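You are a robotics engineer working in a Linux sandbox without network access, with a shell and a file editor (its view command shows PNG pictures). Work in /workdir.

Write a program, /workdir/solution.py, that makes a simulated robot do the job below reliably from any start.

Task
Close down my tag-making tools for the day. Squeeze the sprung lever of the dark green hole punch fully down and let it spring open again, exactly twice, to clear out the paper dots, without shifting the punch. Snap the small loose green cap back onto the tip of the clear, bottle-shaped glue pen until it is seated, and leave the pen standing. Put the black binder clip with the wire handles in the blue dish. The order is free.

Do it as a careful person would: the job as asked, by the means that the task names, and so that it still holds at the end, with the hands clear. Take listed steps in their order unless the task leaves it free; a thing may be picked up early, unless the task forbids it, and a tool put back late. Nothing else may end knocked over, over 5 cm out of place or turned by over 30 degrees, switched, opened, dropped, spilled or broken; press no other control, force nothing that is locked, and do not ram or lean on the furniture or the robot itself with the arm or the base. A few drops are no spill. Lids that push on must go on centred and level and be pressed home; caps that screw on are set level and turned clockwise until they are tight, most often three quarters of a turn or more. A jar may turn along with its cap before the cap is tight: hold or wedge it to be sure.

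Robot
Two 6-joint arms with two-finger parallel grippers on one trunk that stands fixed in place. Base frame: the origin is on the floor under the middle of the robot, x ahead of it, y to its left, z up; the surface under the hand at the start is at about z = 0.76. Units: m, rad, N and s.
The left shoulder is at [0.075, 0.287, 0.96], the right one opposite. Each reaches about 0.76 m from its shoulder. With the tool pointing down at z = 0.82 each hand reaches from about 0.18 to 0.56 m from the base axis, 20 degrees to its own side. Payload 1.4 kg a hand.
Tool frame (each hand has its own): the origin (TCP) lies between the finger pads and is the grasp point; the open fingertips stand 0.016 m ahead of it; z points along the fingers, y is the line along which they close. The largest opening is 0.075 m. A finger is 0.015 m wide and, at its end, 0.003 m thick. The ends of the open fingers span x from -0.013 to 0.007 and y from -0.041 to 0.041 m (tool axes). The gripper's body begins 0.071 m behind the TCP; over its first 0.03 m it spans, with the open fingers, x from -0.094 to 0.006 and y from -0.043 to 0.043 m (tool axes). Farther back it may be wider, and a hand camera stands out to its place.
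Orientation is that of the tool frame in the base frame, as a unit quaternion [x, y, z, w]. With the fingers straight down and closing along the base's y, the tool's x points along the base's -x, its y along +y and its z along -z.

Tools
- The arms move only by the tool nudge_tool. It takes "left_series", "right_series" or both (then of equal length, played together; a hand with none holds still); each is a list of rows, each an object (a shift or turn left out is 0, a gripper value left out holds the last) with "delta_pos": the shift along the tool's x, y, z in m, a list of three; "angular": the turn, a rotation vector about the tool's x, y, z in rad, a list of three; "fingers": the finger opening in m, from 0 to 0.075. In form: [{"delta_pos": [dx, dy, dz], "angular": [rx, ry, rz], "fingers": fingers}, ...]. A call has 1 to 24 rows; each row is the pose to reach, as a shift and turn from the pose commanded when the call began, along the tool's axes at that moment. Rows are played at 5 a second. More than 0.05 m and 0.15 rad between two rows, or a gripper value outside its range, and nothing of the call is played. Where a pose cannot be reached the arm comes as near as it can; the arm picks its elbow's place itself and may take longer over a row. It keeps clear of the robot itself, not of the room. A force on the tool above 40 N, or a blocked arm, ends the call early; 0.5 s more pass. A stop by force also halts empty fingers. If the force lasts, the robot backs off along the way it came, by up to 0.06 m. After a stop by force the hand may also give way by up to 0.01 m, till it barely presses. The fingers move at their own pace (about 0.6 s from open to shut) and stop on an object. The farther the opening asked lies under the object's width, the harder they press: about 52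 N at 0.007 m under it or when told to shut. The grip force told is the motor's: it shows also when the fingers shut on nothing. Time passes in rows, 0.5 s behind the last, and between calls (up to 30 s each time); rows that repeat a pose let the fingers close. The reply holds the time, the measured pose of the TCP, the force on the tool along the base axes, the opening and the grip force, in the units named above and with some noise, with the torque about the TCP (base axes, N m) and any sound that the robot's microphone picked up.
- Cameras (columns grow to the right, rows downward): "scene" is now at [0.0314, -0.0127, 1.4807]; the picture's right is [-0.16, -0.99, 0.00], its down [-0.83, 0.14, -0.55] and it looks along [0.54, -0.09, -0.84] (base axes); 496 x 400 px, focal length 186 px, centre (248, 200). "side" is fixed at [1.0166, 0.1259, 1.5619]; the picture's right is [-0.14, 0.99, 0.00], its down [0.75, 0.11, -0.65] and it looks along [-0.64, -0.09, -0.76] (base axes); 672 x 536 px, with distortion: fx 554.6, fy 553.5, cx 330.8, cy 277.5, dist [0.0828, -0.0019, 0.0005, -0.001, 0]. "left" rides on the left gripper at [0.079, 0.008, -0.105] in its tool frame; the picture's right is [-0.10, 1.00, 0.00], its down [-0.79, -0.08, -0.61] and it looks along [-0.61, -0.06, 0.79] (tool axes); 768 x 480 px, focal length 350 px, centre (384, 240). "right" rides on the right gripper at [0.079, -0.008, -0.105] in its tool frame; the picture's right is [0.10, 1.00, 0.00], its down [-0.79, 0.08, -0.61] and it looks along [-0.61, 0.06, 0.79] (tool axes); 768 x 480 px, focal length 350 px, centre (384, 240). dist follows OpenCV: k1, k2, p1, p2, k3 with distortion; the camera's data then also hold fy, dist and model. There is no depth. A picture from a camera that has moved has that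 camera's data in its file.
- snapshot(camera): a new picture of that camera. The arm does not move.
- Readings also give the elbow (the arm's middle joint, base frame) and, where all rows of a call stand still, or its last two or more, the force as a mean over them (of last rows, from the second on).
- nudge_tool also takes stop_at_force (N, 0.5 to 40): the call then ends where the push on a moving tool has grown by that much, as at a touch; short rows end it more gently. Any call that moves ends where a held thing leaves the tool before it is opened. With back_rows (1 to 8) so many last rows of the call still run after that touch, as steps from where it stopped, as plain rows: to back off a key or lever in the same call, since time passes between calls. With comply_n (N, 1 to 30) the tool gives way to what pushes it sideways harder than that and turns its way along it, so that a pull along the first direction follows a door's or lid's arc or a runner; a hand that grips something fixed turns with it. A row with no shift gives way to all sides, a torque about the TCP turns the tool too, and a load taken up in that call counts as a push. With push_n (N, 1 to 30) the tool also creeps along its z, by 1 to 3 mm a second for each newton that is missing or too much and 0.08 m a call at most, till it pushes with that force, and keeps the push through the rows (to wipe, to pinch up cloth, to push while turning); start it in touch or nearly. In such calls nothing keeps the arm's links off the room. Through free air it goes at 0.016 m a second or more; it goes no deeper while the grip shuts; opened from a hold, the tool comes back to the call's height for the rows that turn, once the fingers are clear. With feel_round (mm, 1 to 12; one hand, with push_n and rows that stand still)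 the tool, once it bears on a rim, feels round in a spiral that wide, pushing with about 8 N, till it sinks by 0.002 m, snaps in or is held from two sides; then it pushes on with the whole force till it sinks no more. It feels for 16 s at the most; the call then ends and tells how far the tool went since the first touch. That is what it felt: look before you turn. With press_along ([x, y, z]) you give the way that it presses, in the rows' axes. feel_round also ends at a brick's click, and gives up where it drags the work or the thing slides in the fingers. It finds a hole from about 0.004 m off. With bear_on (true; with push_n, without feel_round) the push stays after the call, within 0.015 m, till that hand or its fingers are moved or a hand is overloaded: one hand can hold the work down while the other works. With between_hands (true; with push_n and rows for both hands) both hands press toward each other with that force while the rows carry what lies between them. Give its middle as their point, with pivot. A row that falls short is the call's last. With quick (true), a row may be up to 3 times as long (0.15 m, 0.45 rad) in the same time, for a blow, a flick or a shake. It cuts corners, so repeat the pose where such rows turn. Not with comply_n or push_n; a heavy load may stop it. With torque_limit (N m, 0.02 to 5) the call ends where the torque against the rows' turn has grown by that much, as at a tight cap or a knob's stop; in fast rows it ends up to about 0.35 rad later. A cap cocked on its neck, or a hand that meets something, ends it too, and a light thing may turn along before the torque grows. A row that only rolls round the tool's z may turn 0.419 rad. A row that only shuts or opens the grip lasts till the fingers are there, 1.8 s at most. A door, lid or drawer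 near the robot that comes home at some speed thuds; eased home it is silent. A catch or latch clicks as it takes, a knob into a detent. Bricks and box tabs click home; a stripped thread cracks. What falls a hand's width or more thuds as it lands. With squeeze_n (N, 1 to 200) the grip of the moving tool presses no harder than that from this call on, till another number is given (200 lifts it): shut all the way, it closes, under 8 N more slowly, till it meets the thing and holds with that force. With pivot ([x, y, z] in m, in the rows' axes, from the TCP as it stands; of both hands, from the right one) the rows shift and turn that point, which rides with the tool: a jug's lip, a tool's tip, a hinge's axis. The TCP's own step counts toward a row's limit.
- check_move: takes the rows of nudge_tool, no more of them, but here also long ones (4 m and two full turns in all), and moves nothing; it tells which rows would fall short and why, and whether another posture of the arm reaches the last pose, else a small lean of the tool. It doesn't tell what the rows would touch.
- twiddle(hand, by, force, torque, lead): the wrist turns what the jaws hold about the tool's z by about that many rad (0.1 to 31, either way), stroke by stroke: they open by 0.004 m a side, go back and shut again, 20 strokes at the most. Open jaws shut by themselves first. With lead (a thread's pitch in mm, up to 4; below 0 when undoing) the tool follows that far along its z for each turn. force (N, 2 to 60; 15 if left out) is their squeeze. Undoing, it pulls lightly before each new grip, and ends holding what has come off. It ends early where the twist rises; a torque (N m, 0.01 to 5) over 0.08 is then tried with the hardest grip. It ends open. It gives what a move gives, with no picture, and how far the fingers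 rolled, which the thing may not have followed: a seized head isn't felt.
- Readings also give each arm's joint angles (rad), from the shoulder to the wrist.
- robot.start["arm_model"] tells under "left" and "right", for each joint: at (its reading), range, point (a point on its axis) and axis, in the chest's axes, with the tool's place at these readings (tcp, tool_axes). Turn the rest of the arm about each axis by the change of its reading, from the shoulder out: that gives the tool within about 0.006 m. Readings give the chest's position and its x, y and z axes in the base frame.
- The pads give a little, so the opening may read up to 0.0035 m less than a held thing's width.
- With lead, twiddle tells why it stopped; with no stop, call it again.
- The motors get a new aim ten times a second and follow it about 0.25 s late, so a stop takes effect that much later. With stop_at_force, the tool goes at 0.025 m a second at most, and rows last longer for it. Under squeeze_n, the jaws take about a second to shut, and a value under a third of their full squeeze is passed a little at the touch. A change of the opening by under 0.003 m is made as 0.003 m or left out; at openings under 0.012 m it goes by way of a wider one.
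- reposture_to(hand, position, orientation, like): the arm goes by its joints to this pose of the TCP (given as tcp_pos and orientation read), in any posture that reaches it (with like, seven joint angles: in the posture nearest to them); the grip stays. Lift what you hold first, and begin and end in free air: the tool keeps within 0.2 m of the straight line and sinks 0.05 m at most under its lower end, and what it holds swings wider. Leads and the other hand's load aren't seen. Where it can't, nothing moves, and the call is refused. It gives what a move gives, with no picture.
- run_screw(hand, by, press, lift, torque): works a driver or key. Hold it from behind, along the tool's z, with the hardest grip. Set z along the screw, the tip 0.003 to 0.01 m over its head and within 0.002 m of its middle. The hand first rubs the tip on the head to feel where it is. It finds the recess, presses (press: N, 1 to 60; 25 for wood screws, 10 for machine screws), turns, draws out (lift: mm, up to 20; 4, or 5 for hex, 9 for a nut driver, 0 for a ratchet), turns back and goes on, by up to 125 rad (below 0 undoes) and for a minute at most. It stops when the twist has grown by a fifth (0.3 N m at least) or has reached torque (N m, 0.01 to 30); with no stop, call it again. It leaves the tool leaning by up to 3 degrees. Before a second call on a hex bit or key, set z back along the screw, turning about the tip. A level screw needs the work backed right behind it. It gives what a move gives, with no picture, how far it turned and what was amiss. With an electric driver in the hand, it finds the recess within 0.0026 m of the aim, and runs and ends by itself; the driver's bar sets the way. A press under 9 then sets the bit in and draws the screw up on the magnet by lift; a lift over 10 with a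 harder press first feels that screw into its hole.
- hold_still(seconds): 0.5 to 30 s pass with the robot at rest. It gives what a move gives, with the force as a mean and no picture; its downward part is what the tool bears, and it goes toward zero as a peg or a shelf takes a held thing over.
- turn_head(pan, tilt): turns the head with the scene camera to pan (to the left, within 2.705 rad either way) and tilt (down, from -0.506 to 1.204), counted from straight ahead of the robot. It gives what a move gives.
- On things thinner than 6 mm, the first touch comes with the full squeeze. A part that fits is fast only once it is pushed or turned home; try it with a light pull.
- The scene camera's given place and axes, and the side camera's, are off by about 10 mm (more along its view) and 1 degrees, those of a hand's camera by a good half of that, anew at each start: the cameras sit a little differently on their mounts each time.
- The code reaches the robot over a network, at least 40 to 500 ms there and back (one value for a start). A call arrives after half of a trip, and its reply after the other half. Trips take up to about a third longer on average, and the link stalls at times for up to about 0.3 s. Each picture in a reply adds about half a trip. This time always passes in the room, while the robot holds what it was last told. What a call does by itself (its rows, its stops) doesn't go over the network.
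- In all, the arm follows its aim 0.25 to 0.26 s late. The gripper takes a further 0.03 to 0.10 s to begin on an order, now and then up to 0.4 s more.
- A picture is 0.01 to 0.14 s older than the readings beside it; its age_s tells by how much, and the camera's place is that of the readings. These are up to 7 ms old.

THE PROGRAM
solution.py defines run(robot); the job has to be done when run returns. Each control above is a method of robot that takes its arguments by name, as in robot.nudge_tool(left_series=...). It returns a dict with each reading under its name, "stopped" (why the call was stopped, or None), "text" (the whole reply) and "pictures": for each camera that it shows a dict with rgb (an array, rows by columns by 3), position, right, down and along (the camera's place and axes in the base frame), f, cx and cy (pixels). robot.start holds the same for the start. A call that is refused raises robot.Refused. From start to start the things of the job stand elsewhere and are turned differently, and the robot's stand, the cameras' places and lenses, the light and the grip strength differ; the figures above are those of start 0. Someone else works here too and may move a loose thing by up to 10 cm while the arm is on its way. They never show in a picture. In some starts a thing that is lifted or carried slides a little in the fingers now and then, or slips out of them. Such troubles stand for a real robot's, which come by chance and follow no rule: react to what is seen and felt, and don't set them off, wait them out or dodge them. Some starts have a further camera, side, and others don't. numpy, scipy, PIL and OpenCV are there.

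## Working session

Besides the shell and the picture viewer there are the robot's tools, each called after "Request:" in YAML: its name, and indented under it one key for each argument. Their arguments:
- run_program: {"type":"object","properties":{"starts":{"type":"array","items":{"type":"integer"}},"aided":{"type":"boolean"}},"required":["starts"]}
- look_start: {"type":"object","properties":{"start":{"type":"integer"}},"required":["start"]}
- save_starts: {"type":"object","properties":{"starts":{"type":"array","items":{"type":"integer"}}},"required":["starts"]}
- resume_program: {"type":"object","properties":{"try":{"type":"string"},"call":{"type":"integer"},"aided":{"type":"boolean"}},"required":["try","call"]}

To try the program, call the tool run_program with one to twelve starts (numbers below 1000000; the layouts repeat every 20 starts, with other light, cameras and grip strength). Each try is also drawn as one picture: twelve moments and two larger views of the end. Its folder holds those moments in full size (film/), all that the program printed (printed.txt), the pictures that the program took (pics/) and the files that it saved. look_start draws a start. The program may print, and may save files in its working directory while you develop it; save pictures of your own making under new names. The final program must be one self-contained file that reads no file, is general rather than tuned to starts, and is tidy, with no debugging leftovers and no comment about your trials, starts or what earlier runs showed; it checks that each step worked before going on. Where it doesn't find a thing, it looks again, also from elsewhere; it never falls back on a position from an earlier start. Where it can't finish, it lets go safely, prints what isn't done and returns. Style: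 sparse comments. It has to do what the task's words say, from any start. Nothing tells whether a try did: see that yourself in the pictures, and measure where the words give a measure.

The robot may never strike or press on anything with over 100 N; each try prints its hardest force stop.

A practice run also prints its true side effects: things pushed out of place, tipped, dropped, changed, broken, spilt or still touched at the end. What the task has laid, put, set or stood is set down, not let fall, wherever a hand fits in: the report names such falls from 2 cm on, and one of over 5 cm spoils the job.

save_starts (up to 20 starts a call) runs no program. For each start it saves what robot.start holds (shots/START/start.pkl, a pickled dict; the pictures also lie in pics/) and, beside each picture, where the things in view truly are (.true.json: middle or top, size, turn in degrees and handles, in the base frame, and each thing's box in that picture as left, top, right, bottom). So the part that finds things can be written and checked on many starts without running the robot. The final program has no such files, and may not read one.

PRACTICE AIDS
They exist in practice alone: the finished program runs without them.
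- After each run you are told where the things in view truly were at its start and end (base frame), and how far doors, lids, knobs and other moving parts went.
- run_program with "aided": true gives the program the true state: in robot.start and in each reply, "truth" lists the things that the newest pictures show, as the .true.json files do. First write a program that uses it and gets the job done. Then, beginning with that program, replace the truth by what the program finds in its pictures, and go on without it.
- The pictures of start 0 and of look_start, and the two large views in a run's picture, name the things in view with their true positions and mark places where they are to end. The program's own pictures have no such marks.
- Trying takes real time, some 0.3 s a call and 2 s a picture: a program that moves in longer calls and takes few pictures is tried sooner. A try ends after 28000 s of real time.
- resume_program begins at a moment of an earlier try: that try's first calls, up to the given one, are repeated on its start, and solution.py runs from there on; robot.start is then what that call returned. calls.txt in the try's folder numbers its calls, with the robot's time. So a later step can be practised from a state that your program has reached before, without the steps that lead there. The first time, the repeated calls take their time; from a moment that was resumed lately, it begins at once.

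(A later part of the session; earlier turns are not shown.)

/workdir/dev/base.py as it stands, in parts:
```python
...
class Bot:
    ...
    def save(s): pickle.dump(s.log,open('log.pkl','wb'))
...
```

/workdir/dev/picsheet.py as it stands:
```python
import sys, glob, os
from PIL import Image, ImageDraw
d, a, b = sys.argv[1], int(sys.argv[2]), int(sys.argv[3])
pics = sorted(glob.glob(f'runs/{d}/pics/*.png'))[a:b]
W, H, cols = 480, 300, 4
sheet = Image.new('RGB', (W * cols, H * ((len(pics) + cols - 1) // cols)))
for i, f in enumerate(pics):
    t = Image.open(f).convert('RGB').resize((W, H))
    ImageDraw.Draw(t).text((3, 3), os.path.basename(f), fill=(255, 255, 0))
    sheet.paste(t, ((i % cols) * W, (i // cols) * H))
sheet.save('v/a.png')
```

View /workdir/v/a.png

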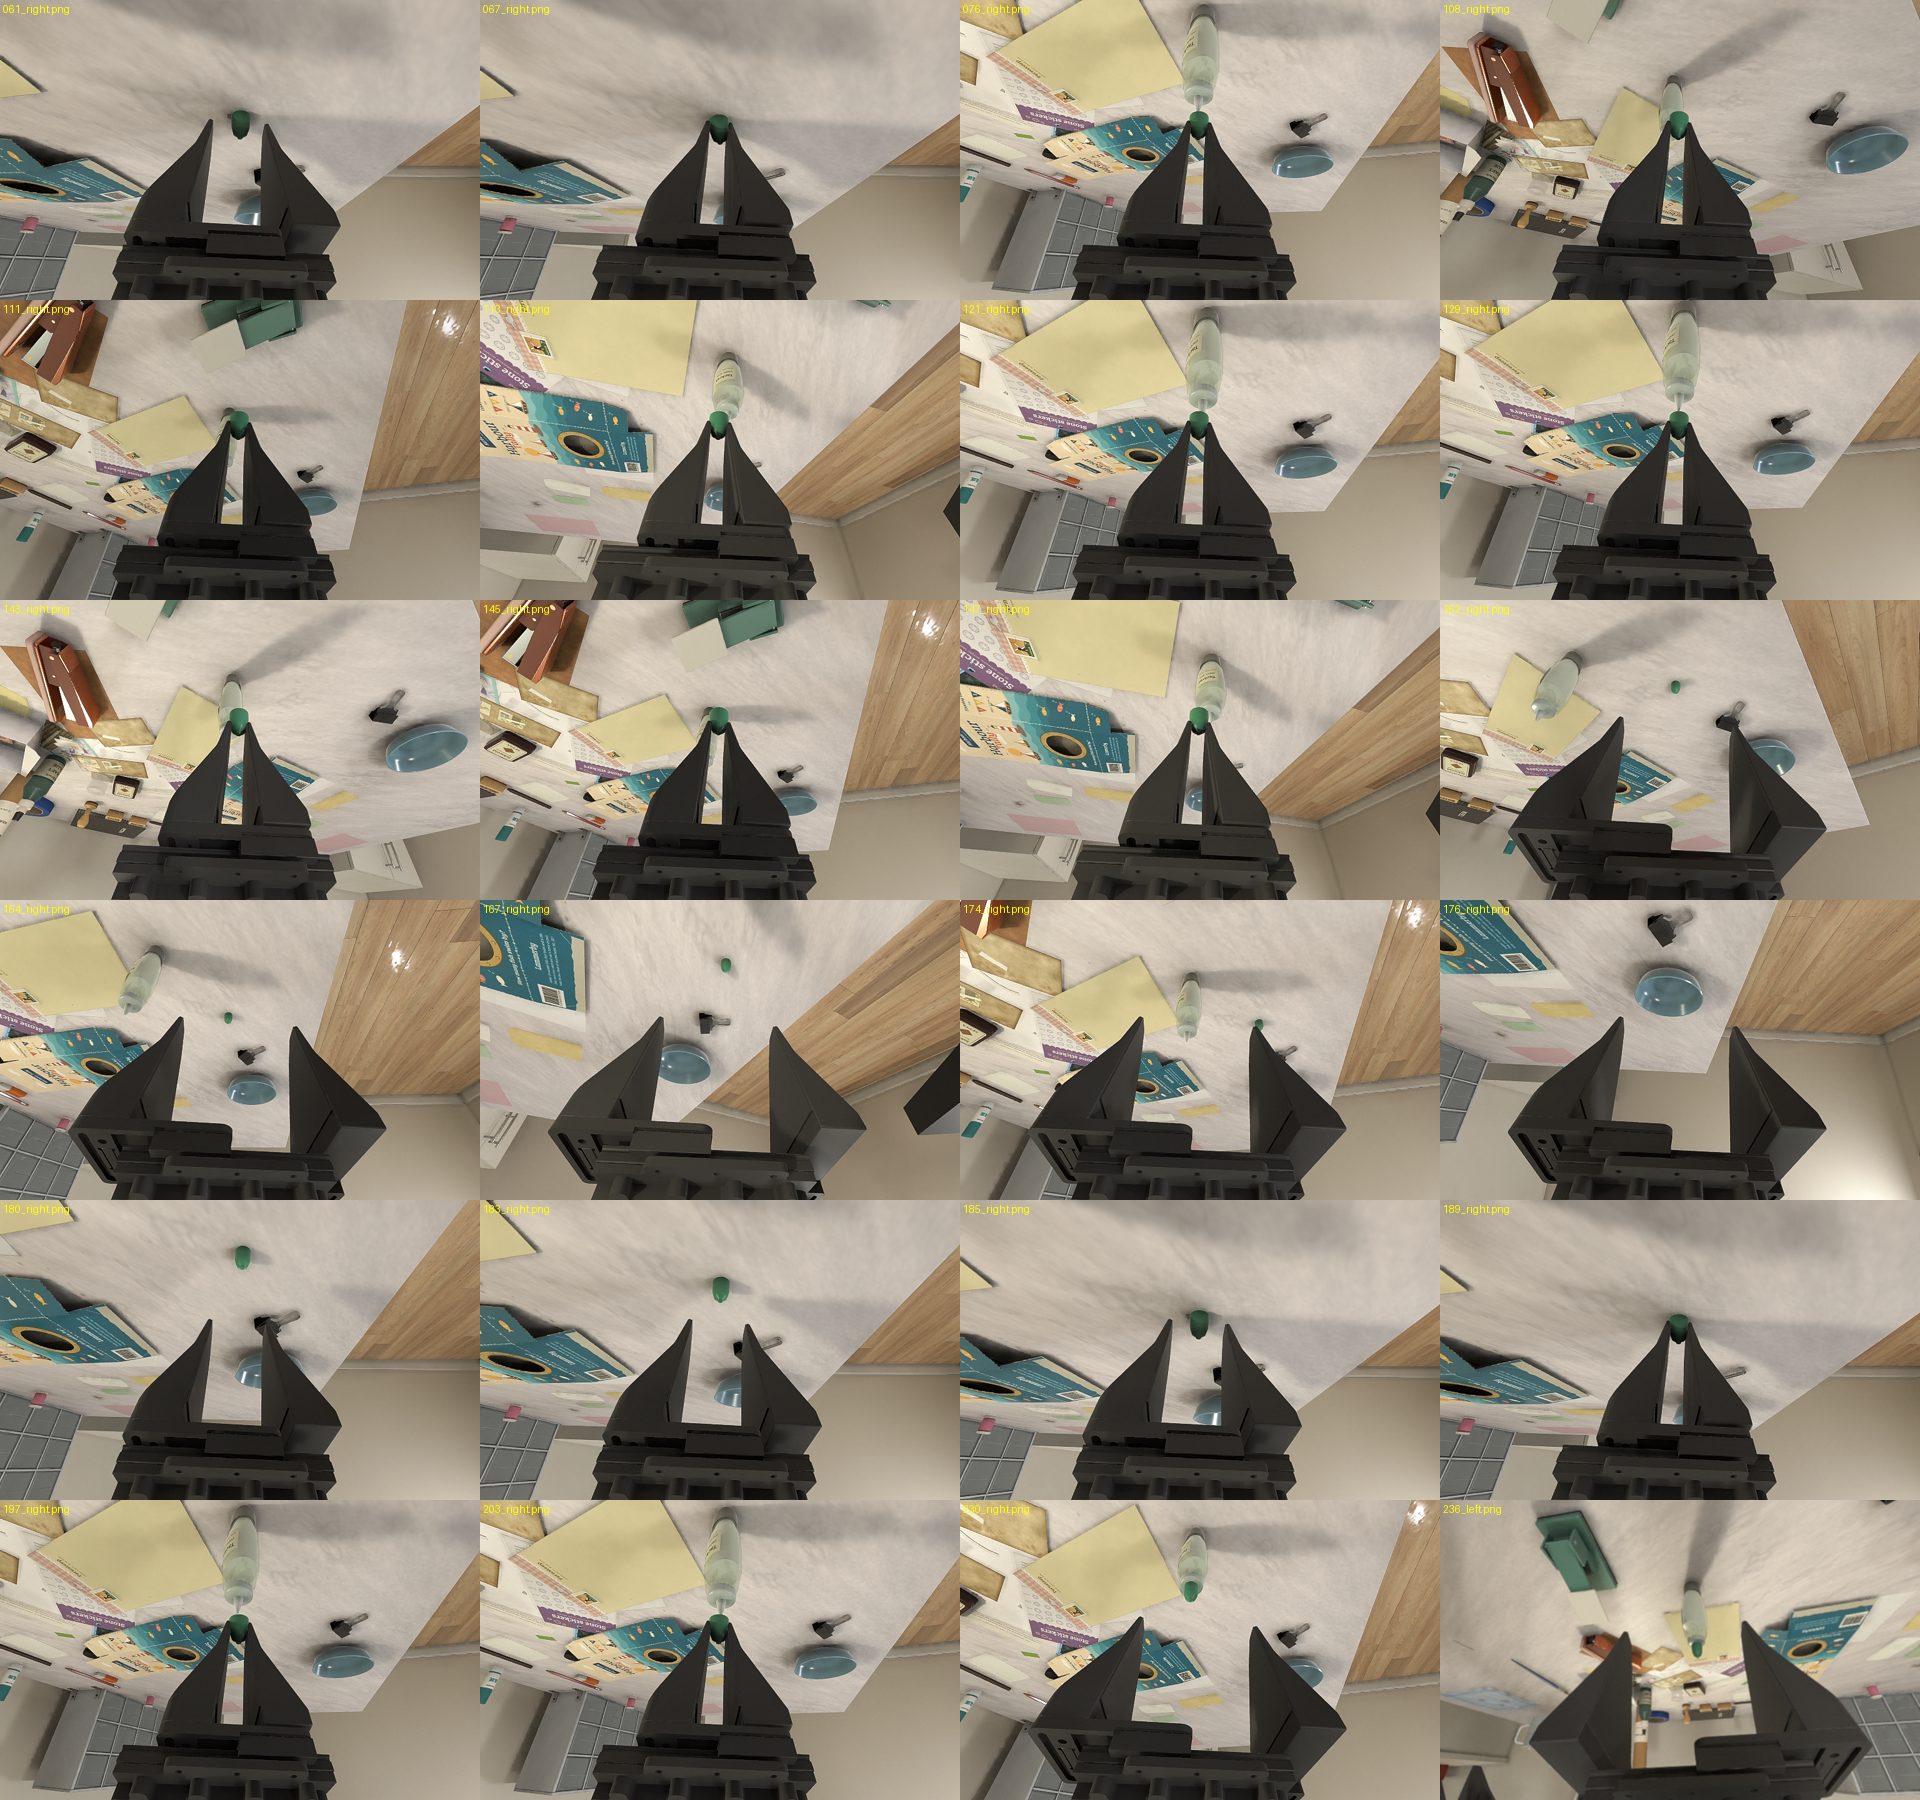

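```bash
cd /workdir && python3 dev/picsheet.py 061_start7452 19 51; cp v/a.png v/b.png; python3 dev/picsheet.py 061_start7458 19 47; python3 - <<'E'
from PIL import Image
for n in 'ab':
    im=Image.open(f'v/{n}.png'); im.resize((im.width*3//4, im.height*3//4)).save(f'v/{n}.png')
E
```

```text
(no output)
```

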